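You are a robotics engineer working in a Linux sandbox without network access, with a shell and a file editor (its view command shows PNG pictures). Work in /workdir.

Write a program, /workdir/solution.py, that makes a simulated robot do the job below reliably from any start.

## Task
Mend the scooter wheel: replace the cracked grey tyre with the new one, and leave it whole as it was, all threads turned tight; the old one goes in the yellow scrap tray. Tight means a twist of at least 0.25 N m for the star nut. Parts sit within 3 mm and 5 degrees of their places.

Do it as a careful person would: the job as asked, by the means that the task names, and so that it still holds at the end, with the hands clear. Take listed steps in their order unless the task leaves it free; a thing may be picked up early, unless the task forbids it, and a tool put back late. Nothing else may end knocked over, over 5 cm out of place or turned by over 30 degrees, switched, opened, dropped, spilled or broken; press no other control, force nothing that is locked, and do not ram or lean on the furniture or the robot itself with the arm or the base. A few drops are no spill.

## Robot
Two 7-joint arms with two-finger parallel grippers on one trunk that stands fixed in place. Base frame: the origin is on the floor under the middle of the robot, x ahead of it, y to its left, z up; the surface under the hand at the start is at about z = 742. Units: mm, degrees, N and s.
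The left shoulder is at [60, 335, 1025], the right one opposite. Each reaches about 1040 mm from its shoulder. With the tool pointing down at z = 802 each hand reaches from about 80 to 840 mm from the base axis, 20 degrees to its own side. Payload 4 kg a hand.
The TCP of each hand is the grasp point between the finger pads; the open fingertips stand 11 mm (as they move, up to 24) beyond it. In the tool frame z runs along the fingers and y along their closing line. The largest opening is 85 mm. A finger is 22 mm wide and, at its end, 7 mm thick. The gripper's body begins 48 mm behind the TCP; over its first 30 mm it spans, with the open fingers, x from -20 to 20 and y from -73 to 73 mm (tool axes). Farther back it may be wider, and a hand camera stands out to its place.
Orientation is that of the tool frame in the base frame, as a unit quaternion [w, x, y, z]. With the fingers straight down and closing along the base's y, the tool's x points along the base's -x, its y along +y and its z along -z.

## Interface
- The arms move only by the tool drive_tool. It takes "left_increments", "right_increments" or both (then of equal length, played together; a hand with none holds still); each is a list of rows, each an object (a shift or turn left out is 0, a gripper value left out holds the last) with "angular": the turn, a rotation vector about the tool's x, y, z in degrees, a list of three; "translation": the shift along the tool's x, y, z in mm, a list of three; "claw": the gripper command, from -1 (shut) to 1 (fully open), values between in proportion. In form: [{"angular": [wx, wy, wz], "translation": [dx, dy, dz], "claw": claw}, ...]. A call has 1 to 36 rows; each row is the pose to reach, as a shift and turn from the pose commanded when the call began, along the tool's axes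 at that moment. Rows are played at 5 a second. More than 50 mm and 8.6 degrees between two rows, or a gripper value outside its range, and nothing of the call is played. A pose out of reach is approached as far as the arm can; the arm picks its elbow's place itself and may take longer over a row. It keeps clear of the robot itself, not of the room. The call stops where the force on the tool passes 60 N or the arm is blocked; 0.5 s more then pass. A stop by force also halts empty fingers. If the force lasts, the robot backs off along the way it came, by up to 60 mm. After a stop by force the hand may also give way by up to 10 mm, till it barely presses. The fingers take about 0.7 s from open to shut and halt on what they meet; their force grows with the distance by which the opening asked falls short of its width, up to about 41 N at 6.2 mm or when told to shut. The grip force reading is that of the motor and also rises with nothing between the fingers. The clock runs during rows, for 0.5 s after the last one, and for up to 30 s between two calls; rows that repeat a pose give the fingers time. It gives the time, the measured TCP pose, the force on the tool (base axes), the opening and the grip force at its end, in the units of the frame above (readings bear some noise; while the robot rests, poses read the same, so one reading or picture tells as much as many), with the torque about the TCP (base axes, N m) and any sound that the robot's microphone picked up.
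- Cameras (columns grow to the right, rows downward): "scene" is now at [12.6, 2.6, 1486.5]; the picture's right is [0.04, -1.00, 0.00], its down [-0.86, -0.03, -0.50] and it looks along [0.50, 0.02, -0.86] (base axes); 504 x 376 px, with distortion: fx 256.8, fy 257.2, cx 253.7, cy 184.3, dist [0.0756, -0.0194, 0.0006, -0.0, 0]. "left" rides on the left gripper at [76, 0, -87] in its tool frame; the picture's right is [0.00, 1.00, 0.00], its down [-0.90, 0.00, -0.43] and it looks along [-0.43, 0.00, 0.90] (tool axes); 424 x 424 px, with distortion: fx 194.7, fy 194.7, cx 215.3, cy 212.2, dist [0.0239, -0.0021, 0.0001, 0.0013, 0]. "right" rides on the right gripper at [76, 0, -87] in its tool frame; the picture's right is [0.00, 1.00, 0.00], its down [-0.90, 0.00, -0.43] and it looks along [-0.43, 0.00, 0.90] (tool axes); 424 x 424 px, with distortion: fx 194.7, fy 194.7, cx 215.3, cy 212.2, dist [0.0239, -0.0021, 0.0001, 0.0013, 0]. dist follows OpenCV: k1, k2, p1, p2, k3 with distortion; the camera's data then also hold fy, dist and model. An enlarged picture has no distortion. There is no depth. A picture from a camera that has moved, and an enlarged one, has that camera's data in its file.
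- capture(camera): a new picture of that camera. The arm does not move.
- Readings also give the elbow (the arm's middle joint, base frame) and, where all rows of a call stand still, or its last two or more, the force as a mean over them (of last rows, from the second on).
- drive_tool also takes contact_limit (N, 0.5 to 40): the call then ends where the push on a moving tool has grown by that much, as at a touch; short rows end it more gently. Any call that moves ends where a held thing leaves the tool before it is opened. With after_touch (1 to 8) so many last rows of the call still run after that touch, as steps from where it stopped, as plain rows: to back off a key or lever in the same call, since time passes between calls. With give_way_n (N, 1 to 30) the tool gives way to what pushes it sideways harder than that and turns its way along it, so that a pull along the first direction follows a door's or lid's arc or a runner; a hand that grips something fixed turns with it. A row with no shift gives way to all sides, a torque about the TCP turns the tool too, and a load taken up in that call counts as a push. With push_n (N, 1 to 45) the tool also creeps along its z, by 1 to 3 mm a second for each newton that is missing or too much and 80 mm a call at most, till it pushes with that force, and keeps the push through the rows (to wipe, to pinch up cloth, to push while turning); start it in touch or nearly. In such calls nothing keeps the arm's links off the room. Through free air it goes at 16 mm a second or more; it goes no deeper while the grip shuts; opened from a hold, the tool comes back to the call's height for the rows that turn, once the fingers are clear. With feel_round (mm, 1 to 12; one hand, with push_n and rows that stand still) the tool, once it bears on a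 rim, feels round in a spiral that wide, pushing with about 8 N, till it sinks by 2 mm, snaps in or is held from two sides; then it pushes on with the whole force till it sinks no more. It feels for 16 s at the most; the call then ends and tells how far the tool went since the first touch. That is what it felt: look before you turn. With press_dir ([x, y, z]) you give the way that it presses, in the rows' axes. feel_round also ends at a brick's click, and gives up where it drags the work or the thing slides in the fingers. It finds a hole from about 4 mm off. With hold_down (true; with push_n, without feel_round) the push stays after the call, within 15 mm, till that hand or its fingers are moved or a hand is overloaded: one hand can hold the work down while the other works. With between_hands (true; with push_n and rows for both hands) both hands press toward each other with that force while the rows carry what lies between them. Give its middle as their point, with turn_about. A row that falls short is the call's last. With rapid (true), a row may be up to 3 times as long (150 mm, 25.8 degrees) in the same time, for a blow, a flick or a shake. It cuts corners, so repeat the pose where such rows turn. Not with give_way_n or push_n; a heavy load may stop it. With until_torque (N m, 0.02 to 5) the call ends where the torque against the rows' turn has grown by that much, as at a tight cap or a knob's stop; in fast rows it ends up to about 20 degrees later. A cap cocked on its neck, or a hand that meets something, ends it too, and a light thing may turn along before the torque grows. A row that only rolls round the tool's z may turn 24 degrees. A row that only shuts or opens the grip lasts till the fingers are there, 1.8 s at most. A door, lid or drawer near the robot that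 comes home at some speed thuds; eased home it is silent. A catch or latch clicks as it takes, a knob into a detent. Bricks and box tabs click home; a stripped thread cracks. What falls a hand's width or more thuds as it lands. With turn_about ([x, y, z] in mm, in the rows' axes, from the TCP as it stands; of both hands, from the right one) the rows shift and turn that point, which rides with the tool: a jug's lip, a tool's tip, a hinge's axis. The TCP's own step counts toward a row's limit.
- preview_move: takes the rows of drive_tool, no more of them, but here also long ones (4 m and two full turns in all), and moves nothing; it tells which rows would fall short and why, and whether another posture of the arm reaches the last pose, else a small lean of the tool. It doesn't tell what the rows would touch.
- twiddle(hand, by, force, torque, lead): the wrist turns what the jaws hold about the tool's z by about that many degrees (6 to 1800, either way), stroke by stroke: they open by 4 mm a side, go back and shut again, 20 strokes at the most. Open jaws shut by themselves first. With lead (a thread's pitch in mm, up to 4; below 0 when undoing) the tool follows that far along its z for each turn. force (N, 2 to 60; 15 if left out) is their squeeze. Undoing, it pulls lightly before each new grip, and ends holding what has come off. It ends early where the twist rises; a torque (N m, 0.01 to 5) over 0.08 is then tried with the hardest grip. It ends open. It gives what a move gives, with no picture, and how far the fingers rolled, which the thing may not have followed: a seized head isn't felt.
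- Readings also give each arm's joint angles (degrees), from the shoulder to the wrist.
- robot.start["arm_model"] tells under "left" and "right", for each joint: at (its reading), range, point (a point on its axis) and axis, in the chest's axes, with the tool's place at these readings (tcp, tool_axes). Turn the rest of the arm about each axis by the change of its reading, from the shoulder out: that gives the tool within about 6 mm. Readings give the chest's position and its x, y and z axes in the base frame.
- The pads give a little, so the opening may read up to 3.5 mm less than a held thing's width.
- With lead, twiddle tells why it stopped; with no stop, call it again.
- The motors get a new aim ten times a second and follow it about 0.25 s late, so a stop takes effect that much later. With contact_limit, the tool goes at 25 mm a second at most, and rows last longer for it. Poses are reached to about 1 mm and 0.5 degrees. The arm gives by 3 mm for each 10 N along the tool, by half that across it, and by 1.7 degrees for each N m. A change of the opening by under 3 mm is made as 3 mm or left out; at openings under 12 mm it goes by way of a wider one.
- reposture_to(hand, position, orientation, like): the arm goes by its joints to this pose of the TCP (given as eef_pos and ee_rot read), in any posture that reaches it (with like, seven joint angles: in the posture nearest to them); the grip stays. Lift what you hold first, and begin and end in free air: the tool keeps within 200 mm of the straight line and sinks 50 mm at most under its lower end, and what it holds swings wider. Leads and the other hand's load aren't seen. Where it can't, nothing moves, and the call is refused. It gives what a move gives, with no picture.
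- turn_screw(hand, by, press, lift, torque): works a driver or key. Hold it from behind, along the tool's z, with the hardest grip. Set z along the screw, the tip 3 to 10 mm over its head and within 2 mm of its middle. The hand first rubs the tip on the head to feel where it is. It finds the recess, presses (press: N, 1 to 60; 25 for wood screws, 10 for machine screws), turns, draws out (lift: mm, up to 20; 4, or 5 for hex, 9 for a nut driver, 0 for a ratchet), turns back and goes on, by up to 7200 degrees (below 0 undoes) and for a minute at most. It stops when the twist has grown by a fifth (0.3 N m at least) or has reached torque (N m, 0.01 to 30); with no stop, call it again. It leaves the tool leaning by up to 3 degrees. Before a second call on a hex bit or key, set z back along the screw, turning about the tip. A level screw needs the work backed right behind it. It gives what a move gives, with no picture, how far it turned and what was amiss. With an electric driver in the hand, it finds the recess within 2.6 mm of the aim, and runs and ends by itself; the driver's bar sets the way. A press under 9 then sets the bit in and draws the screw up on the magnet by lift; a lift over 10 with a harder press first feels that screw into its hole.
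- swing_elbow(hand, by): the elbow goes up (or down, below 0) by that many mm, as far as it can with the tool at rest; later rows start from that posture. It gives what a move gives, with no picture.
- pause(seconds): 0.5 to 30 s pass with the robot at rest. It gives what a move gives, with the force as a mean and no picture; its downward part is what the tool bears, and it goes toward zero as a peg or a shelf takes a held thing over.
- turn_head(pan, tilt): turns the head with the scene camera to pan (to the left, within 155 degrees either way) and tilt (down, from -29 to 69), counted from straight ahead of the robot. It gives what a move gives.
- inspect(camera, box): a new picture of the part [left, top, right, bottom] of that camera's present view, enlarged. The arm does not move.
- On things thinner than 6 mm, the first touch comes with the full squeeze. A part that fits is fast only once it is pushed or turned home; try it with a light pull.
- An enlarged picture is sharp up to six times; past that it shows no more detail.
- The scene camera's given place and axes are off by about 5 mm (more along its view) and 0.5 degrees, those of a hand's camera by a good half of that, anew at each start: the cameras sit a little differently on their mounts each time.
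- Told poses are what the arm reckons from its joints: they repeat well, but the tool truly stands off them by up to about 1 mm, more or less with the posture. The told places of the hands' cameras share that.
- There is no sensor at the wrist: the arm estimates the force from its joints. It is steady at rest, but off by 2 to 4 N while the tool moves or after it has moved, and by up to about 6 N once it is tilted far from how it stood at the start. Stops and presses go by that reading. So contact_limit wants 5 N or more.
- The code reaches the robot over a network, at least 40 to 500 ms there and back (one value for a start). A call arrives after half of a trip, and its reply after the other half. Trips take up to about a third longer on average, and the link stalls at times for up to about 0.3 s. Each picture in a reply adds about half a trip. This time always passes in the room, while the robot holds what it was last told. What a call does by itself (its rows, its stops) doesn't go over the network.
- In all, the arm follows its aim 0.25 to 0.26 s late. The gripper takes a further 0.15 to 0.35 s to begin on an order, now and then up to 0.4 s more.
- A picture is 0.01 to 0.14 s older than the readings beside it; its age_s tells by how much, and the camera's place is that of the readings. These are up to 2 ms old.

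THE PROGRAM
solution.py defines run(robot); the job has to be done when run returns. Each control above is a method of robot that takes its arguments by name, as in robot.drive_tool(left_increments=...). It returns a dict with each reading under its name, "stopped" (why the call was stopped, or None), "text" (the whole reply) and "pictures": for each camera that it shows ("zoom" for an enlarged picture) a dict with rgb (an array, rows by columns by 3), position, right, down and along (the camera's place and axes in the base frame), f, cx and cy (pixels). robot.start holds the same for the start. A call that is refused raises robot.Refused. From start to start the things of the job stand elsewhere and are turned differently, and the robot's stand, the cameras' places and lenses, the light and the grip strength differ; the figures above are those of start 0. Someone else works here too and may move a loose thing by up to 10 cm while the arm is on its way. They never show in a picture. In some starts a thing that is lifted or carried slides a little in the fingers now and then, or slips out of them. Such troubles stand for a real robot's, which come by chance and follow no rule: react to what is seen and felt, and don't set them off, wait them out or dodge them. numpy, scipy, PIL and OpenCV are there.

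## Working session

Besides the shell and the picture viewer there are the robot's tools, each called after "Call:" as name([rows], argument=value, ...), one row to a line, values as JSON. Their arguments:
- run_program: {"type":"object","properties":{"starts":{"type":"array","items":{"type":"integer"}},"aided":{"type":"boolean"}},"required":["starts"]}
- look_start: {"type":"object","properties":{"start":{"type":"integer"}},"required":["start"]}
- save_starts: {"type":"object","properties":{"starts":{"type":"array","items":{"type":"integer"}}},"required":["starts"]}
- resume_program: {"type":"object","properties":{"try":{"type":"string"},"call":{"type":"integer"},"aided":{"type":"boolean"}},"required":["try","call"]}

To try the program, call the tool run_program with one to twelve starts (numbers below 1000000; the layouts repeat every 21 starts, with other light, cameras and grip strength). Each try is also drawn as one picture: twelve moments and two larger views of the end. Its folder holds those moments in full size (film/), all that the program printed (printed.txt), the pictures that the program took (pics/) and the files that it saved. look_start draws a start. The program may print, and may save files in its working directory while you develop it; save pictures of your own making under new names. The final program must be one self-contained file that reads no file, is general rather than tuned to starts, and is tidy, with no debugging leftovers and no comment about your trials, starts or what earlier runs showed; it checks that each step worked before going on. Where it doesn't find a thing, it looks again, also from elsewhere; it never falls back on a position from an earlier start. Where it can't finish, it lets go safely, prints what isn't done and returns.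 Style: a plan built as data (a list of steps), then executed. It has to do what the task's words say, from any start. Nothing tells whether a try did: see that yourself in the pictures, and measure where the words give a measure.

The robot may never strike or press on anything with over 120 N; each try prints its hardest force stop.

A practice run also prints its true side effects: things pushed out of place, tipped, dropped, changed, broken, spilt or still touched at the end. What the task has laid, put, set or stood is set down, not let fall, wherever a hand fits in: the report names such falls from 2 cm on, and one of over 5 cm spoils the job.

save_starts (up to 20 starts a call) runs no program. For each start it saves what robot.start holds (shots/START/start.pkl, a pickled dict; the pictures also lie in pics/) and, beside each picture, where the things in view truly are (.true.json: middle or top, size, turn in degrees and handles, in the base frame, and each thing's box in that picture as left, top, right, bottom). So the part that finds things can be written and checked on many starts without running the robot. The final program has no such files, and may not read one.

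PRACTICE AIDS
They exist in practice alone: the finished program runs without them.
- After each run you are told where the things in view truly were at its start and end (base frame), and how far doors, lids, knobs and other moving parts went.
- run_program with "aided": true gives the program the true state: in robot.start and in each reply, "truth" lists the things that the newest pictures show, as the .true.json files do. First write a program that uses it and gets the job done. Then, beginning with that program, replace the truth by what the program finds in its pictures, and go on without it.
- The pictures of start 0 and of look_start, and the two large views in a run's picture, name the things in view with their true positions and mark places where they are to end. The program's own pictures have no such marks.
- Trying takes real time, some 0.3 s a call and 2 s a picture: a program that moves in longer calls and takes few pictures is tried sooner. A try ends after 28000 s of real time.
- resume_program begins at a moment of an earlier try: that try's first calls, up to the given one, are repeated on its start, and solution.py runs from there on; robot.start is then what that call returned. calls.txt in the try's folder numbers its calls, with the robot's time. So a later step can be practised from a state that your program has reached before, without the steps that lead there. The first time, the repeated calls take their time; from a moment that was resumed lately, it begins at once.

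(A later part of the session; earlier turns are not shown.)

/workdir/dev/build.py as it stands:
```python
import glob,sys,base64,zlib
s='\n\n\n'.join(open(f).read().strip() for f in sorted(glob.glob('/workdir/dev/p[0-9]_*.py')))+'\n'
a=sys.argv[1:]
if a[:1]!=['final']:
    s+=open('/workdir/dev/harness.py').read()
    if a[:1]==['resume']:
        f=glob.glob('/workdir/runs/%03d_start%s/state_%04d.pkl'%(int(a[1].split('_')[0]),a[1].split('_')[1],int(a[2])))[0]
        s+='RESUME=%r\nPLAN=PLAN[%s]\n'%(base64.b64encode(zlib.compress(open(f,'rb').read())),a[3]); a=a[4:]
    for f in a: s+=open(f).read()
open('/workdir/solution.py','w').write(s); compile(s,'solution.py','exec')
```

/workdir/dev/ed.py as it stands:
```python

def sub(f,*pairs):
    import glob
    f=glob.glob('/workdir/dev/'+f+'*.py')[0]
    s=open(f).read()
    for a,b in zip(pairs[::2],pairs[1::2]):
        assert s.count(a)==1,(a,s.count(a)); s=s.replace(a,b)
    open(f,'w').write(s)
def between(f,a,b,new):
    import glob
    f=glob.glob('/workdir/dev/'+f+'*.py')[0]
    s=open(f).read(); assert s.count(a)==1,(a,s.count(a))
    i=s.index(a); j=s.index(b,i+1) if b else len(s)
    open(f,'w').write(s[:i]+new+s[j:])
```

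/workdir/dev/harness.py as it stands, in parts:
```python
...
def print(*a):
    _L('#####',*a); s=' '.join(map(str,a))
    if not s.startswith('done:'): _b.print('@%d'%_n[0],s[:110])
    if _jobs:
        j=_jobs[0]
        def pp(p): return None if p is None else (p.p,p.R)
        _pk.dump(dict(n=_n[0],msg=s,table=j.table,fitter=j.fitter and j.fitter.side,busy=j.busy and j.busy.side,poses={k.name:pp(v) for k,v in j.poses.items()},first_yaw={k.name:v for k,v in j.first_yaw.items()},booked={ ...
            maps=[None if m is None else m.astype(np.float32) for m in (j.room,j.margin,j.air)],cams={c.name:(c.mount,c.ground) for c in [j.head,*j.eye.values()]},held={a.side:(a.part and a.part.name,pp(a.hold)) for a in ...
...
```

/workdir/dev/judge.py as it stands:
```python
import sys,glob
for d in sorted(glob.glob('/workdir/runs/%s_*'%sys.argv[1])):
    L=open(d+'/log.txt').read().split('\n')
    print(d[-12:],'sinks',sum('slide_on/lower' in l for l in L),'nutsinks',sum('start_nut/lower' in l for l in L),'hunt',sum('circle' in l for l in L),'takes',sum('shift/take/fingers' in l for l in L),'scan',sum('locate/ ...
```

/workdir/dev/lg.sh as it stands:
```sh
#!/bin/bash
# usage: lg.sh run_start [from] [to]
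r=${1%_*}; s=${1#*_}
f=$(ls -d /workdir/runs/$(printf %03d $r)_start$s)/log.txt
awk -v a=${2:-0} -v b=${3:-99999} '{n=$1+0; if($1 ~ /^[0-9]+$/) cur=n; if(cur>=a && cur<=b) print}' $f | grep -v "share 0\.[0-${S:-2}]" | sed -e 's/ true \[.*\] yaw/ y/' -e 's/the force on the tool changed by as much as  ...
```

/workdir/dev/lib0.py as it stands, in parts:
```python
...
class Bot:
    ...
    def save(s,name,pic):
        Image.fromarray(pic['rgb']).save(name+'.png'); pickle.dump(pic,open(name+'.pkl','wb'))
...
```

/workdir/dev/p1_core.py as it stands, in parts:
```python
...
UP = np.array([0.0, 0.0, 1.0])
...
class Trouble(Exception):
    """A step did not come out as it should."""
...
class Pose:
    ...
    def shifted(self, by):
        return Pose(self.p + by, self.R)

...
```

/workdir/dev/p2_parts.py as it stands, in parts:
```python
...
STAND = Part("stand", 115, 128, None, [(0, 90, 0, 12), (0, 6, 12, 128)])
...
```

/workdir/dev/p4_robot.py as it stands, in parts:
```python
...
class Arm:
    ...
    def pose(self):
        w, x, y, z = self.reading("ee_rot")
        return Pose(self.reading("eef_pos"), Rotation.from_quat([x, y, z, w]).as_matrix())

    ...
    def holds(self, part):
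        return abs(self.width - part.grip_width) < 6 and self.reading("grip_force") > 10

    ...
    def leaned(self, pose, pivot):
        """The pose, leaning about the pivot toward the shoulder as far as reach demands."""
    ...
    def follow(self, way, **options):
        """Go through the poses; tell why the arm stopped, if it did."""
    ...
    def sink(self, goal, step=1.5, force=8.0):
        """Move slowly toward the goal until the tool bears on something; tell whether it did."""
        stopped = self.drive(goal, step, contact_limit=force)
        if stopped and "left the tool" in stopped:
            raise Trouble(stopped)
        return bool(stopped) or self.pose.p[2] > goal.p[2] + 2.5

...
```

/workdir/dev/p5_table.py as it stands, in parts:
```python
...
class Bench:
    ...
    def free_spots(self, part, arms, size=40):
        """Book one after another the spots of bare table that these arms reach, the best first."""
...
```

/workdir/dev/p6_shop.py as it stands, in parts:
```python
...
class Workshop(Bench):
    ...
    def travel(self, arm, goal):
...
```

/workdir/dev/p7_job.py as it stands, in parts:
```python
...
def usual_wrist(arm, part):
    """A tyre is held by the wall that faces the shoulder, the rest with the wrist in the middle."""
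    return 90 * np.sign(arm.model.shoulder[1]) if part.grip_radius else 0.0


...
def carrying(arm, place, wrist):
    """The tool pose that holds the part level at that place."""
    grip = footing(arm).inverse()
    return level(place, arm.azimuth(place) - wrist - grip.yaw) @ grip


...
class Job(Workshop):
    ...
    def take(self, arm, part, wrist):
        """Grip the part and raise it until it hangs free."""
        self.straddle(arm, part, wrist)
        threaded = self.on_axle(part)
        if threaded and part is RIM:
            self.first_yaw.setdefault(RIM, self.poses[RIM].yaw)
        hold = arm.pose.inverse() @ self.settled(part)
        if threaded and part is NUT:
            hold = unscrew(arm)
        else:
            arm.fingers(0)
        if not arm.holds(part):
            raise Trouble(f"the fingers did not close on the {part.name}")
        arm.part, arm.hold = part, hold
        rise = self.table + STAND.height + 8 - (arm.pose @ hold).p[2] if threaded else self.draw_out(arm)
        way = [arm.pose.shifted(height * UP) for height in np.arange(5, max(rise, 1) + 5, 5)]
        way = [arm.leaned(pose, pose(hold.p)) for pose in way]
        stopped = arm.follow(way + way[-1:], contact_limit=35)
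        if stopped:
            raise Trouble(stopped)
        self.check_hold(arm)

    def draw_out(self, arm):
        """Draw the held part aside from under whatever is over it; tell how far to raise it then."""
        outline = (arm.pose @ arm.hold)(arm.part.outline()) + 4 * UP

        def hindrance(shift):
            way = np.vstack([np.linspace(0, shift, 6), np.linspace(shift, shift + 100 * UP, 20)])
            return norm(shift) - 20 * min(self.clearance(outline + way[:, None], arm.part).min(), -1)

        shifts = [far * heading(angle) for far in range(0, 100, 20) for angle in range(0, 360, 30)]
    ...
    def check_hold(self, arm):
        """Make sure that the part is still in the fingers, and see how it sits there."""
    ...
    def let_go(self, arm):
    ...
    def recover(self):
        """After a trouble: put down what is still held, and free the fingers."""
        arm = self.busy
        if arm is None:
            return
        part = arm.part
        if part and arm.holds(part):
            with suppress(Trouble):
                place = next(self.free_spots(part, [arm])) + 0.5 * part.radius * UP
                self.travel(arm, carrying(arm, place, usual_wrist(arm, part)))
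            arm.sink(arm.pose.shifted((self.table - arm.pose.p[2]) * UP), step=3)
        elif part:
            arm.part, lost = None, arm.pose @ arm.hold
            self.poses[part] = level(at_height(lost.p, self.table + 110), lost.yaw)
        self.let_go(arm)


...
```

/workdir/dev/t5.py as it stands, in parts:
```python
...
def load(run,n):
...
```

Call:
run_program(starts=[309,310,311,312,313,314,315,316,317,318,319,320])

```text
start 309: the program ran to its end; ended at 754 s after 235 calls; force stops 0; side effects: none; picture: runs/033_start309/film.png
truly, at the start (base frame, mm): new tyre middle [621.0, 177.0, 771.0], turned 61.0 degrees; outer rim half middle [694.0, -142.0, 827.0], turned -93.0 degrees; brake disc middle [694.0, -142.0, 857.0], turned -94.0 degrees; star nut middle [694.0, -142.0, 877.0], turned -93.0 degrees; cracked grey tyre middle [694.0, -142.0, 804.0], turned -93.0 degrees; yellow scrap tray top [663.0, -490.0, 753.0], turned 87.0 degrees
truly, at the end (base frame, mm): new tyre middle [694.0, -141.0, 804.0], turned 31.0 degrees; outer rim half middle [694.0, -142.0, 827.0], turned -93.0 degrees; brake disc middle [694.0, -141.0, 857.0], turned -93.0 degrees; star nut middle [694.0, -142.0, 877.0], turned 11.0 degrees; cracked grey tyre middle [665.0, -491.0, 775.0], turned -124.0 degrees; yellow scrap tray top [663.0, -490.0, 753.0], turned 87.0 degrees

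start 310: the program ran to its end; ended at 771 s after 236 calls; force stops 0; side effects: none; picture: runs/033_start310/film.png
truly, at the start (base frame, mm): new tyre middle [694.0, 174.0, 759.0], turned -52.0 degrees; outer rim half middle [718.0, -134.0, 814.0], turned -98.0 degrees; brake disc middle [718.0, -134.0, 845.0], turned -98.0 degrees; star nut middle [718.0, -134.0, 865.0], turned -98.0 degrees; cracked grey tyre middle [718.0, -134.0, 792.0], turned -98.0 degrees; yellow scrap tray top [661.0, -479.0, 741.0], turned 82.0 degrees; yellow scrap tray middle [661.0, -479.0, 752.0], turned -98.0 degrees
truly, at the end (base frame, mm): new tyre middle [718.0, -135.0, 792.0], turned -81.0 degrees; outer rim half middle [718.0, -135.0, 814.0], turned -98.0 degrees; brake disc middle [718.0, -134.0, 845.0], turned -98.0 degrees; star nut middle [718.0, -134.0, 865.0], turned 12.0 degrees; cracked grey tyre middle [664.0, -480.0, 763.0], turned -127.0 degrees; yellow scrap tray top [661.0, -479.0, 741.0], turned 82.0 degrees

start 311: the program ran to its end; ended at 862 s after 271 calls; force stops 0; side effects: none; picture: runs/033_start311/film.png
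truly, at the start (base frame, mm): new tyre middle [511.0, 468.0, 753.0], turned -25.0 degrees; outer rim half middle [697.0, 149.0, 809.0], turned -81.0 degrees; brake disc middle [697.0, 149.0, 839.0], turned -81.0 degrees; star nut middle [697.0, 149.0, 859.0], turned -81.0 degrees; cracked grey tyre middle [697.0, 149.0, 786.0], turned -81.0 degrees; yellow scrap tray top [745.0, -198.0, 735.0], turned 99.0 degrees
truly, at the end (base frame, mm): new tyre middle [698.0, 148.0, 786.0], turned -56.0 degrees; outer rim half middle [697.0, 149.0, 809.0], turned -80.0 degrees; brake disc middle [698.0, 149.0, 839.0], turned -81.0 degrees; star nut middle [697.0, 149.0, 859.0], turned 40.0 degrees; cracked grey tyre middle [750.0, -196.0, 757.0], turned -114.0 degrees; yellow scrap tray top [745.0, -198.0, 735.0], turned 99.0 degrees

start 312: the program ran to its end; ended at 834 s after 247 calls; force stops 0; side effects: none; picture: runs/033_start312/film.png
truly, at the start (base frame, mm): new tyre middle [513.0, 364.0, 759.0], turned 167.0 degrees; outer rim half middle [663.0, -42.0, 814.0], turned -87.0 degrees; brake disc middle [663.0, -42.0, 845.0], turned -87.0 degrees; star nut middle [663.0, -42.0, 865.0], turned -87.0 degrees; cracked grey tyre middle [663.0, -42.0, 792.0], turned -87.0 degrees; yellow scrap tray top [669.0, -392.0, 741.0], turned 93.0 degrees
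truly, at the end (base frame, mm): inner rim half middle [662.0, -42.0, 779.0], turned -86.0 degrees; new tyre middle [663.0, -42.0, 792.0], turned 137.0 degrees; outer rim half middle [663.0, -42.0, 814.0], turned -87.0 degrees; brake disc middle [663.0, -42.0, 845.0], turned -88.0 degrees; star nut middle [663.0, -42.0, 865.0], turned 19.0 degrees; cracked grey tyre middle [672.0, -392.0, 763.0], turned -123.0 degrees; yellow scrap tray top [669.0, -392.0, 741.0], turned 93.0 degrees

start 313: the program ran to its end; ended at 858 s after 258 calls; force stops 0; side effects: none; picture: runs/033_start313/film.png
truly, at the start (base frame, mm): new tyre middle [592.0, 346.0, 757.0], turned 108.0 degrees; outer rim half middle [709.0, 65.0, 812.0], turned -86.0 degrees; brake disc middle [709.0, 65.0, 843.0], turned -87.0 degrees; star nut middle [709.0, 65.0, 863.0], turned -86.0 degrees; cracked grey tyre middle [709.0, 65.0, 790.0], turned -86.0 degrees; yellow scrap tray top [721.0, -285.0, 739.0], turned 94.0 degrees
truly, at the end (base frame, mm): new tyre middle [709.0, 65.0, 790.0], turned 87.0 degrees; outer rim half middle [709.0, 65.0, 812.0], turned -86.0 degrees; brake disc middle [709.0, 65.0, 843.0], turned -87.0 degrees; star nut middle [709.0, 65.0, 863.0], turned 34.0 degrees; cracked grey tyre middle [721.0, -283.0, 761.0], turned -113.0 degrees; yellow scrap tray top [721.0, -285.0, 739.0], turned 94.0 degrees
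@140 trouble (fit the new tyre): the new tyre is no longer held

start 314: the program ran to its end; ended at 825 s after 264 calls; force stops 0; side effects: none; picture: runs/033_start314/film.png
truly, at the start (base frame, mm): new tyre middle [617.0, 315.0, 755.0], turned -84.0 degrees; outer rim half middle [712.0, 74.0, 811.0], turned -88.0 degrees; brake disc middle [712.0, 74.0, 841.0], turned -88.0 degrees; star nut middle [712.0, 74.0, 861.0], turned -88.0 degrees; cracked grey tyre middle [712.0, 74.0, 788.0], turned -88.0 degrees; yellow scrap tray top [716.0, -277.0, 737.0], turned 92.0 degrees
truly, at the end (base frame, mm): new tyre middle [712.0, 74.0, 788.0], turned -108.0 degrees; outer rim half middle [711.0, 73.0, 811.0], turned -87.0 degrees; brake disc middle [712.0, 73.0, 841.0], turned -88.0 degrees; star nut middle [712.0, 74.0, 861.0], turned 35.0 degrees; cracked grey tyre middle [715.0, -273.0, 759.0], turned -112.0 degrees; yellow scrap tray top [716.0, -277.0, 737.0], turned 92.0 degrees
@119 trouble (put the cracked tyre in the scrap tray): stopped in row 14 (right hand): the force on the tool change

start 315: the program ran to its end; ended at 871 s after 243 calls; force stops 0; side effects: none; picture: runs/033_start315/film.png
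truly, at the start (base frame, mm): new tyre middle [521.0, 294.0, 764.0], turned -161.0 degrees; outer rim half middle [660.0, 45.0, 820.0], turned -87.0 degrees; brake disc middle [660.0, 45.0, 850.0], turned -87.0 degrees; star nut middle [660.0, 45.0, 870.0], turned -87.0 degrees; cracked grey tyre middle [660.0, 45.0, 797.0], turned -87.0 degrees; yellow scrap tray top [669.0, -305.0, 746.0], turned 93.0 degrees
truly, at the end (base frame, mm): new tyre middle [659.0, 45.0, 797.0], turned 173.0 degrees; outer rim half middle [660.0, 45.0, 820.0], turned -87.0 degrees; brake disc middle [660.0, 45.0, 850.0], turned -87.0 degrees; star nut middle [660.0, 45.0, 870.0], turned 27.0 degrees; cracked grey tyre middle [671.0, -304.0, 768.0], turned -115.0 degrees; yellow scrap tray top [669.0, -305.0, 746.0], turned 93.0 degrees

start 316: the program ran to its end; ended at 776 s after 236 calls; force stops 0; side effects: none; picture: runs/033_start316/film.png
truly, at the start (base frame, mm): new tyre middle [727.0, 113.0, 768.0], turned -109.0 degrees; outer rim half middle [710.0, -143.0, 823.0], turned -96.0 degrees; brake disc middle [710.0, -143.0, 854.0], turned -96.0 degrees; star nut middle [710.0, -143.0, 874.0], turned -96.0 degrees; cracked grey tyre middle [710.0, -143.0, 801.0], turned -96.0 degrees; yellow scrap tray top [662.0, -490.0, 750.0], turned 84.0 degrees
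truly, at the end (base frame, mm): new tyre middle [710.0, -143.0, 801.0], turned -122.0 degrees; outer rim half middle [711.0, -144.0, 823.0], turned -96.0 degrees; brake disc middle [710.0, -143.0, 854.0], turned -95.0 degrees; star nut middle [710.0, -143.0, 874.0], turned 10.0 degrees; cracked grey tyre middle [663.0, -489.0, 772.0], turned -127.0 degrees; yellow scrap tray top [663.0, -490.0, 750.0], turned 84.0 degrees

start 317: the program ran to its end; ended at 770 s after 227 calls; force stops 0; side effects: none; picture: runs/033_start317/film.png
truly, at the start (base frame, mm): new tyre middle [509.0, 434.0, 766.0], turned 106.0 degrees; outer rim half middle [665.0, 174.0, 822.0], turned -85.0 degrees; brake disc middle [665.0, 174.0, 852.0], turned -85.0 degrees; star nut middle [665.0, 174.0, 872.0], turned -85.0 degrees; cracked grey tyre middle [665.0, 174.0, 799.0], turned -85.0 degrees; yellow scrap tray top [685.0, -175.0, 748.0], turned 95.0 degrees
truly, at the end (base frame, mm): new tyre middle [665.0, 174.0, 799.0], turned 76.0 degrees; outer rim half middle [665.0, 174.0, 822.0], turned -85.0 degrees; brake disc middle [664.0, 174.0, 852.0], turned -86.0 degrees; star nut middle [665.0, 174.0, 872.0], turned 163.0 degrees; cracked grey tyre middle [678.0, -173.0, 770.0], turned -109.0 degrees; yellow scrap tray top [685.0, -175.0, 748.0], turned 95.0 degrees

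start 318: the program ran to its end; ended at 858 s after 264 calls; force stops 0; side effects: none; picture: runs/033_start318/film.png
truly, at the start (base frame, mm): new tyre middle [552.0, 428.0, 762.0], turned -150.0 degrees; outer rim half middle [717.0, 186.0, 818.0], turned -81.0 degrees; brake disc middle [717.0, 186.0, 849.0], turned -81.0 degrees; star nut middle [717.0, 186.0, 869.0], turned -81.0 degrees; cracked grey tyre middle [717.0, 186.0, 795.0], turned -81.0 degrees; yellow scrap tray top [761.0, -162.0, 745.0], turned 99.0 degrees
truly, at the end (base frame, mm): new tyre middle [718.0, 187.0, 795.0], turned -178.0 degrees; outer rim half middle [718.0, 186.0, 818.0], turned -81.0 degrees; brake disc middle [718.0, 186.0, 849.0], turned -81.0 degrees; star nut middle [717.0, 186.0, 869.0], turned 44.0 degrees; cracked grey tyre middle [764.0, -159.0, 766.0], turned -112.0 degrees; yellow scrap tray top [761.0, -162.0, 745.0], turned 99.0 degrees

start 319: the program ran to its end; ended at 795 s after 244 calls; force stops 0; side effects: none; picture: runs/033_start319/film.png
truly, at the start (base frame, mm): new tyre middle [635.0, 404.0, 771.0], turned -33.0 degrees; outer rim half middle [664.0, 27.0, 826.0], turned -88.0 degrees; brake disc middle [664.0, 27.0, 857.0], turned -88.0 degrees; star nut middle [664.0, 27.0, 877.0], turned -88.0 degrees; cracked grey tyre middle [664.0, 27.0, 804.0], turned -88.0 degrees; yellow scrap tray top [663.0, -324.0, 753.0], turned 92.0 degrees; yellow scrap tray middle [663.0, -324.0, 764.0], turned -88.0 degrees
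truly, at the end (base frame, mm): new tyre middle [664.0, 26.0, 804.0], turned -59.0 degrees; outer rim half middle [664.0, 26.0, 826.0], turned -89.0 degrees; brake disc middle [664.0, 26.0, 857.0], turned -88.0 degrees; star nut middle [664.0, 27.0, 877.0], turned 31.0 degrees; cracked grey tyre middle [669.0, -321.0, 775.0], turned -117.0 degrees; yellow scrap tray top [663.0, -324.0, 753.0], turned 92.0 degrees

start 320: the program ran to its end; ended at 813 s after 240 calls; force stops 0; side effects: none; picture: runs/033_start320/film.png
truly, at the start (base frame, mm): new tyre middle [612.0, 166.0, 758.0], turned 45.0 degrees; outer rim half middle [687.0, -123.0, 814.0], turned -100.0 degrees; brake disc middle [687.0, -123.0, 844.0], turned -100.0 degrees; star nut middle [687.0, -123.0, 864.0], turned -100.0 degrees; cracked grey tyre middle [687.0, -123.0, 791.0], turned -100.0 degrees; yellow scrap tray top [615.0, -465.0, 740.0], turned 80.0 degrees; yellow scrap tray middle [615.0, -465.0, 751.0], turned -100.0 degrees
truly, at the end (base frame, mm): new tyre middle [687.0, -123.0, 791.0], turned 18.0 degrees; outer rim half middle [686.0, -123.0, 814.0], turned -100.0 degrees; brake disc middle [687.0, -123.0, 844.0], turned -100.0 degrees; star nut middle [687.0, -123.0, 864.0], turned 70.0 degrees; cracked grey tyre middle [615.0, -465.0, 762.0], turned -130.0 degrees; yellow scrap tray top [615.0, -465.0, 740.0], turned 80.0 degrees
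```

```bash
cd /workdir/dev && python judge.py 033 | cut -c1-62; S=5 W=170 ./lg.sh 33_314 115 133 | grep -v "glance/find"; echo; S=5 W=170 ./lg.sh 33_313 134 146 | grep -v "glance/find"
```

```text
033_start309 sinks 9 nutsinks 1 hunt 0 takes 7 scan 0 ] cpu 12
033_start310 sinks 9 nutsinks 1 hunt 0 takes 7 scan 0 0.11])] 
033_start311 sinks 9 nutsinks 1 hunt 0 takes 8 scan 0 0.07])] 
033_start312 sinks 11 nutsinks 1 hunt 0 takes 7 scan 0 ] cpu 1
033_start313 sinks 9 nutsinks 1 hunt 0 takes 8 scan 1 0.02])] 
033_start314 sinks 9 nutsinks 1 hunt 0 takes 8 scan 1 0.12])] 
033_start315 sinks 11 nutsinks 1 hunt 0 takes 7 scan 0 0.12])]
033_start316 sinks 11 nutsinks 1 hunt 0 takes 7 scan 0 0.43])]
033_start317 sinks 9 nutsinks 1 hunt 0 takes 7 scan 0 , 0.])] 
033_start318 sinks 9 nutsinks 1 hunt 0 takes 8 scan 0 0.08])] 
033_start319 sinks 9 nutsinks 1 hunt 0 takes 7 scan 0   0.16])
033_start320 sinks 13 nutsinks 1 hunt 0 takes 7 scan 2 ] cpu 1
115 t418 take/straddle/sink r [633.8 27.3 814.5] yaw 119.7 tilt 0.1 F [1.1 0.0 1.9] Tz -0.03 w 53.2 g 0.1 J347 -19 44 80
    116 take/straddle/glance cracked grey tyre [711.8   72.46 765.17] yaw -0.0 tilt 0.5 share 0.82 
    116 take/straddle/glance cracked grey tyre [711.9   73.01 766.34] yaw 0.0 tilt 0.3 share 0.73 
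117 t419 take/straddle/sink r [633.6 27.3 814.8] yaw 119.8 tilt 0.4 F [0.9 0.1 1.9] Tz -0.01 w 53.2 g 0.0 J347 -19 43 81
118 t420 shift/take/fingers r [633.5 27.0 815.8] yaw 119.8 tilt 0.4 F [1.4 0.1 2.0] Tz -0.11 w 27.0 g 34.3 J347 -19 43 81
119 t424 scrap/shift/take r [638.6 29.9 852.2] yaw 119.6 tilt 1.7 F [6.8 3.2 -4.6] Tz -0.07 w 28.1 g 34.8 J347 -19 33 82 stopped in row 14: TOUCH
##### trouble (put the cracked tyre in the scrap tray): stopped in row 14: TOUCH; the commanded pose now lies on the row's line as far along as the tool got
120 t427 recover/travel r [586.3 -28.2 911.7] yaw 115.7 tilt 7.8 F [5.3 3.0 -3.9] Tz -0.12 w 28.9 g 34.9 J347 -22 71 77 stops so far: 1 stopped in row 13: the arm was blo
121 t434 recover/sink r [587.7 -26.6 822.4] yaw 116.3 tilt 9.3 F [4.4 4.5 -1.6] Tz 0.17 w 25.8 g 35.2 J347 -20 79 75 stops so far: 1 stopped in row 34: TOUCH
122 t436 recover/let_go/fingers r [587.6 -26.7 822.5] yaw 116.3 tilt 9.3 F [1.1 0.4 1.6] Tz -0.04 w 42.9 g 0.1 J347 -20 79 75 stops so far: 1
123 t438 recover/let_go/move r [584.4 -32.2 851.7] yaw 115.9 tilt 8.5 F [1.2 0.2 1.5] Tz -0.15 w 42.9 g 0.0 J347 -21 77 76 stops so far: 1
124 t442 face/withdraw/travel r [407.9 -131.5 993.5] yaw 29.7 tilt 0.3 F [0.8 -0.2 1.4] Tz 0.03 w 42.9 g 0.1 J347 -3 98 -1 stops so far: 1
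125 t446 face/withdraw/swing_to r [259.9 -570.2 1063.0] yaw -50.2 tilt 0.3 F [0.9 -0.4 0.7] Tz -0.03 w 42.9 g 0.1 J347 14 103 1 stops so far: 1
128 t451 hover/travel/swing_to r [407.5 -132.6 992.7] yaw 29.4 tilt 0.3 F [1.3 -0.2 0.2] Tz -0.04 w 42.9 g 0.1 J347 -1 98 -0 stops so far: 1
129 t455 locate/hover/travel r [656.1 8.2 903.5] yaw 119.6 tilt 0.3 F [-1.0 -0.9 0.4] Tz -0.16 w 42.9 g 0.1 J347 -17 30 86 stops so far: 1
130 t457 shift/locate/fingers r [657.0 8.3 904.0] yaw 119.6 tilt 0.3 F [0.9 0.1 1.0] Tz 0.01 w 85.1 g 0.0 J347 -17 29 86 stops so far: 1
    131 shift/locate/glance cracked grey tyre [672.78  20.24 781.38] yaw -4.2 tilt 8.4 share 0.96 
132 t458 take/straddle/fingers r [657.0 8.4 904.0] yaw 119.6 tilt 0.3 F [0.9 0.1 1.0] Tz 0.01 w 53.2 g 0.1 J347 -17 29 86 stops so far: 1
133 t461 take/straddle/travel r [585.2 -27.8 846.3] yaw 116.2 tilt 8.3 F [0.1 0.3 0.9] Tz -0.01 w 53.2 g 0.2 J347 -18 76 79 stops so far: 1

134 t492 take/straddle/travel l [500.2 346.2 806.1] yaw -90.0 tilt 0.2 F [0.5 -1.2 -1.5] Tz 0.04 w 55.2 g 0.0 J347 -19 106 76
    135 take/straddle/glance new tyre [592.02 346.83 733.05] yaw -0.0 tilt 0.2 share 0.91 
136 t494 take/straddle/sink l [501.0 345.6 781.9] yaw -90.0 tilt 0.1 F [1.7 -1.5 -0.3] Tz 0.13 w 55.2 g 0.1 J347 -17 106 75
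    137 take/straddle/glance new tyre [591.96 346.73 732.99] yaw -0.0 tilt 0.4 share 0.95 
138 t496 take/straddle/sink l [499.4 347.5 782.3] yaw -90.0 tilt 0.3 F [0.1 -0.7 -0.9] Tz 0.1 w 55.2 g 0.0 J347 -18 106 75
139 t498 shift/take/fingers l [499.4 347.1 782.2] yaw -90.0 tilt 0.3 F [-0.4 -0.7 -1.6] Tz 0.03 w 31.3 g 25.7 J347 -17 106 75
140 t499 shift/take l [500.0 347.9 798.6] yaw -90.0 tilt 0.3 F [0.3 -1.7 -0.8] Tz 0.01 w 30.8 g 1.3 J347 -18 106 75
##### trouble (fit the new tyre): the new tyre is no longer held
141 t501 recover/let_go/fingers l [500.3 347.6 797.3] yaw -90.0 tilt 0.3 F [1.1 -1.1 -0.5] Tz 0.04 w 43.7 g 0.2 J347 -18 106 75
142 t503 recover/let_go/move l [499.6 347.6 827.2] yaw -90.0 tilt 0.3 F [2.8 -0.2 0.3] Tz 0.05 w 43.7 g 0.1 J347 -20 105 76
143 t505 locate/hover/travel l [593.4 347.9 941.1] yaw -88.4 tilt 0.4 F [2.1 -1.5 -0.3] Tz 0.03 w 43.7 g 0.0 J347 -22 76 80
144 t507 shift/locate/fingers l [593.5 347.9 941.3] yaw -88.4 tilt 0.4 F [2.1 -1.7 -0.5] Tz 0.03 w 85.1 g 0.0 J347 -22 76 80
```

```bash
cd /workdir/dev && grep -E "^(119|120|121) " ../runs/033_start314/log.txt | cut -c1-600; sed -n '119,121p' ../runs/033_start314/calls.txt | cut -c1-300; grep -h "scrap/shift/take " ../runs/03[123]_*/log.txt | sed -e 's/, / /g' | cut -c1-150 | awk '{$1="";$2="";$3="";print}' | sort -k2 | tail -22; ls ../runs/033_start314/film
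```

```text
119 t424 scrap/shift/take r [638.6, 29.9, 852.2] yaw 119.6 tilt 1.7 F [6.8, 3.2, -4.6] Tz -0.07 w 28.1 g 34.8 J347 -19 33 82 stopped in row 14 (right hand): the force on the tool changed by as much as was asked
120 t427 recover/travel r [586.3, -28.2, 911.7] yaw 115.7 tilt 7.8 F [5.3, 3.0, -3.9] Tz -0.12 w 28.9 g 34.9 J347 -22 71 77 stops so far: 1 stopped in row 13 (right hand): the arm was blocked
121 t434 recover/sink r [587.7, -26.6, 822.4] yaw 116.3 tilt 9.3 F [4.4, 4.5, -1.6] Tz 0.17 w 25.8 g 35.2 J347 -20 79 75 stops so far: 1 stopped in row 34 (right hand): the force on the tool changed by as much as was asked
119 423.6 s drive_tool
120 426.8 s drive_tool
121 434.1 s drive_tool
   r [601.0 -122.4 934.0] yaw 105.2 tilt 0.3 F [-1.0 -0.2 -2.5] Tz -0.22 w 28.8 g 28.8 J347 -18 65 76
   r [601.8 -121.2 935.1] yaw 105.1 tilt 0.2 F [-0.4 0.8 -4.1] Tz 0.0 w 28.8 g 26.5 J347 -18 65 76
   r [604.2 11.7 935.2] yaw 120.1 tilt 0.3 F [-0.4 0.0 -4.9] Tz 0.02 w 26.7 g 40.2 J347 -18 45 81
   r [604.9 12.2 932.9] yaw 120.0 tilt 1.7 F [-0.4 -0.5 -4.9] Tz 0.11 w 26.9 g 44.6 J347 -18 43 81
   r [605.8 -164.7 935.7] yaw 104.7 tilt 0.1 F [1.1 -0.8 -5.2] Tz -0.07 w 28.8 g 30.4 J347 -19 68 79
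   r [606.1 -163.2 935.8] yaw 104.7 tilt 0.2 F [0.6 0.4 -4.1] Tz -0.08 w 28.9 g 34.9 J347 -18 68 79
   r [606.5 -165.0 872.1] yaw 104.7 tilt 0.3 F [1.8 0.9 -0.6] Tz -0.01 w 0.0 g 26.5 J347 -19 73 78 stopped in row 9 (right hand
   l [608.6 170.5 918.4] yaw -105.0 tilt 0.3 F [0.0 -0.2 -5.7] Tz -0.31 w 27.6 g 31.8 J347 -19 69 80
   l [609.8 171.9 919.0] yaw -105.1 tilt 0.2 F [0.7 0.8 -5.7] Tz -0.1 w 27.5 g 29.0 J347 -20 69 80
   r [610.2 -4.5 922.3] yaw 119.7 tilt 0.5 F [0.9 -1.2 -6.3] Tz -0.09 w 28.1 g 31.1 J347 -20 48 82
   r [622.5 -165.5 933.2] yaw 105.3 tilt 0.2 F [-0.2 1.1 -4.2] Tz -0.09 w 28.5 g 38.6 J347 -18 64 81
   r [622.5 -247.1 919.2] yaw 104.9 tilt 0.2 F [2.5 -0.2 -3.9] Tz -0.25 w 26.9 g 29.8 J347 -21 70 86
   r [623.3 -166.3 932.7] yaw 105.0 tilt 0.5 F [1.5 2.2 -2.6] Tz -0.1 w 28.5 g 32.0 J347 -20 63 80
   r [623.8 -246.7 920.6] yaw 105.0 tilt 0.1 F [0.3 -1.2 -3.1] Tz -0.08 w 26.7 g 34.9 J347 -21 69 87
   l [628.6 210.0 927.4] yaw -104.8 tilt 0.2 F [-1.8 -0.4 -7.0] Tz 0.03 w 27.6 g 39.8 J347 -20 66 84
   l [629.9 209.0 927.5] yaw -104.8 tilt 0.1 F [-0.6 1.5 -5.8] Tz -0.05 w 27.6 g 26.3 J347 -20 65 84
   r [630.6 -156.8 923.9] yaw 105.4 tilt 0.3 F [-0.3 0.4 -4.4] Tz -0.31 w 28.1 g 39.8 J347 -18 61 80
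   r [630.8 18.7 926.7] yaw 119.9 tilt 1.2 F [-1.0 -0.9 -3.8] Tz -0.09 w 26.7 g 40.9 J347 -19 32 84
   r [631.0 -158.0 923.5] yaw 105.3 tilt 0.1 F [-0.1 0.2 -5.3] Tz -0.01 w 28.1 g 42.6 J347 -18 62 80
   r [631.3 19.7 920.3] yaw 119.8 tilt 0.3 F [-0.5 0.5 -4.6] Tz -0.04 w 27.6 g 25.6 J347 -19 35 83
   r [633.7 28.5 920.3] yaw 120.0 tilt 0.2 F [-0.1 0.8 -4.4] Tz -0.07 w 26.8 g 42.2 J347 -18 31 83
   r [638.6 29.9 852.2] yaw 119.6 tilt 1.7 F [6.8 3.2 -4.6] Tz -0.07 w 28.1 g 34.8 J347 -19 33 82 stopped in row 14 (right hand
00_0s.png
01_18s.png
02_44s.png
03_66s.png
04_76s.png
05_301s.png
06_360s.png
07_427s.png
08_498s.png
09_586s.png
10_812s.png
11_825s.png
```

```bash
cd /workdir/runs/033_start314 && ls pics | sed -n 1,200p | grep -E "^(11[0-9]|12[0-9]|13[0-2])" | grep png; python - <<'E'
from PIL import Image
import pickle,numpy as np
rec=pickle.load(open('views.pkl','rb'))
ims=[Image.open('film/07_427s.png').convert('RGB')]
for r in rec:
    if r['n'] in (114,116,131): ims.append(Image.fromarray(np.asarray(r['pic']['rgb']).astype('uint8')))
ims=[i.resize((int(i.width*480/i.height),480)) for i in ims]
W=Image.new('RGB',(sum(i.width for i in ims),480)); x=0
for i in ims: W.paste(i,(x,0)); x+=i.width
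W.save('/workdir/dev/v314.png'); print(W.size)
E
cat printed.txt | tail -5
```

```text
113_scene.png
116_right.png
117_zoom.png
118_right.png
119_zoom.png
121_zoom.png
123_zoom.png
126_zoom.png
128_zoom.png
130_zoom.png
(2208, 480)
@119 trouble (put the cracked tyre in the scrap tray): stopped in row 14 (right hand): the force on the tool change
```

View /workdir/dev/v314.png

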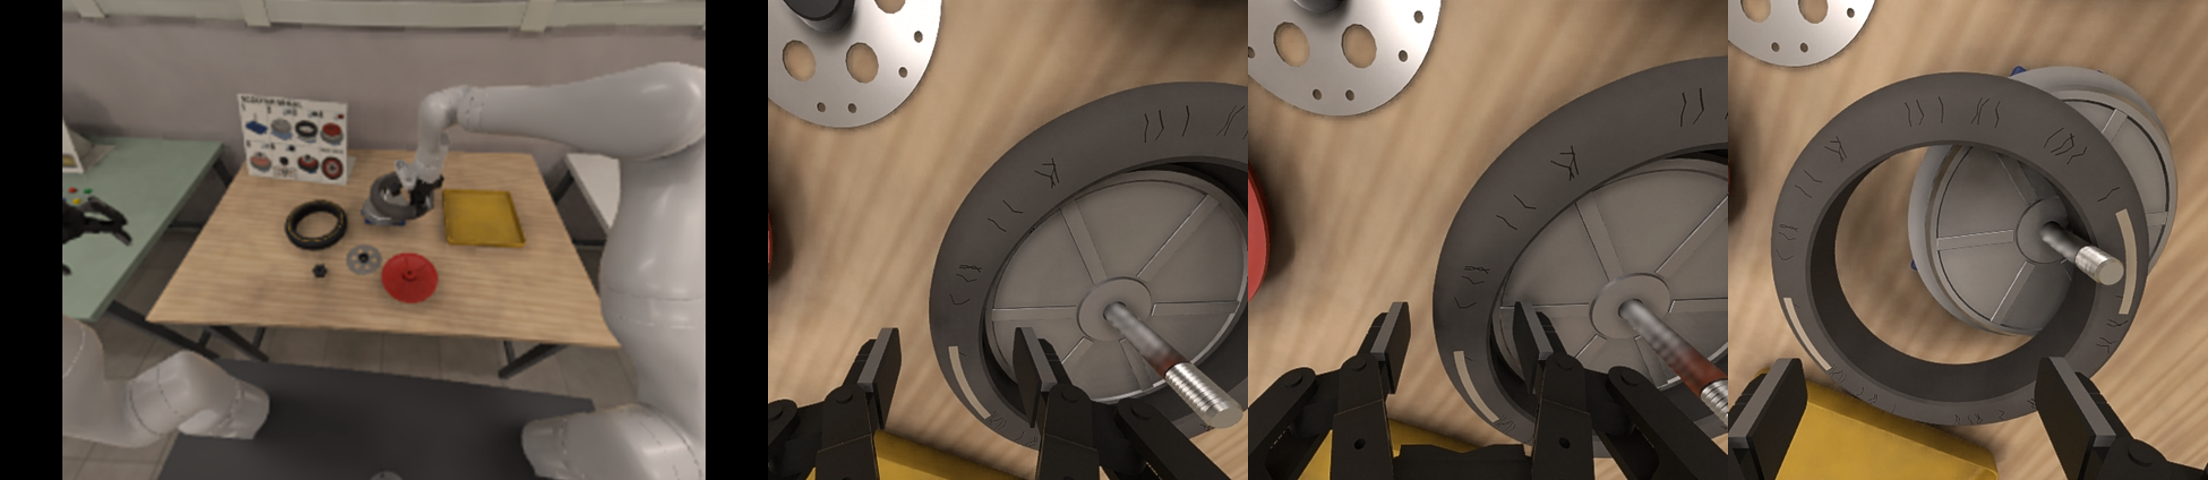

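```bash
cd /workdir/dev && python - <<'E'
from ed import *
sub('p7','''        rise = self.table + STAND.height + 8 - (arm.pose @ hold).p[2] if threaded else self.draw_out(arm)
        way = [arm.pose.shifted(height * UP) for height in np.arange(5, max(rise, 1) + 5, 5)]
        way = [arm.leaned(pose, pose(hold.p)) for pose in way]
        stopped = arm.follow(way + way[-1:], contact_limit=35)
        if stopped:
            raise Trouble(stopped)
        self.check_hold(arm)
''','''        rise = self.table + STAND.height + 8 - (arm.pose @ hold).p[2] if threaded else self.draw_out(arm)
        self.lift(arm, rise)
        self.check_hold(arm)

    def lift(self, arm, rise):
        """Raise the held part; if it jams, set it back and let go of it."""
        start = arm.pose
        way = [start.shifted(height * UP) for height in np.arange(5, max(rise, 1) + 5, 5)]
        way = [arm.leaned(pose, pose(arm.hold.p)) for pose in way]
        stopped = arm.follow(way + way[-1:], contact_limit=30)
        if stopped:
            if arm.holds(arm.part):
                arm.sink(start, step=4, force=15)
                self.let_go(arm)
            raise Trouble(stopped)
''','''            with suppress(Trouble):
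                place = next(self.free_spots(part, [arm])) + 0.5 * part.radius * UP
                self.travel(arm, carrying(arm, place, usual_wrist(arm, part)))
            arm.sink(''','''            hold = arm.hold
            arm.hold = hold.shifted(0.7 * part.radius * UP)  # carried higher, as it may hang askew
            with suppress(Trouble):
                place = next(self.free_spots(part, [arm]))
                self.travel(arm, carrying(arm, place, usual_wrist(arm, part)))
            arm.hold = hold
            arm.sink(''')
E
python build.py; S=5 W=170 ./lg.sh 33_320 0 400 | grep -B6 -A3 "locate/scan" | head -30
```

```text
191 t567 locate/hover/travel r [687.5 -122.2 906.0] yaw 4.9 tilt 0.1 F [0.2 -0.9 -2.2] Tz 0.07 w 46.5 g 0.0 J347 7 42 -11
192 t568 shift/locate/fingers r [687.5 -122.2 906.0] yaw 4.9 tilt 0.1 F [0.2 -1.0 -2.3] Tz 0.07 w 85.0 g 0.0 J347 7 42 -11
    193 shift/locate/glance brake disc [ 687.32 -122.48  835.91] yaw 19.9 tilt 0.3 share 0.96 
    193 shift/locate/glance brake disc [ 687.32 -122.48  835.92] yaw 19.9 tilt 0.3 share 0.96 
##### done: refit the brake disc
194 t574 locate/hover/travel r [587.5 -266.4 858.7] yaw 126.8 tilt 0.3 F [-0.8 0.6 -1.3] Tz -0.08 w 85.0 g 0.0 J347 -23 84 105
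    197 locate/scan/find star nut [ 557.8  -221.79  735.69] yaw 8.3 tilt 0.1 share 0.90 
198 t578 take/straddle/fingers r [587.4 -266.4 858.6] yaw 126.8 tilt 0.3 F [-0.8 0.7 -1.3] Tz -0.07 w 69.3 g 0.0 J347 -23 84 105
199 t581 take/straddle/travel r [557.6 -221.4 784.7] yaw 68.5 tilt 0.3 F [-0.4 -1.3 -0.5] Tz 0.01 w 69.3 g 0.0 J347 -8 92 50
    200 take/straddle/glance star nut [ 557.35 -222.06  735.85] yaw 128.3 tilt 0.2 share 0.97 
```

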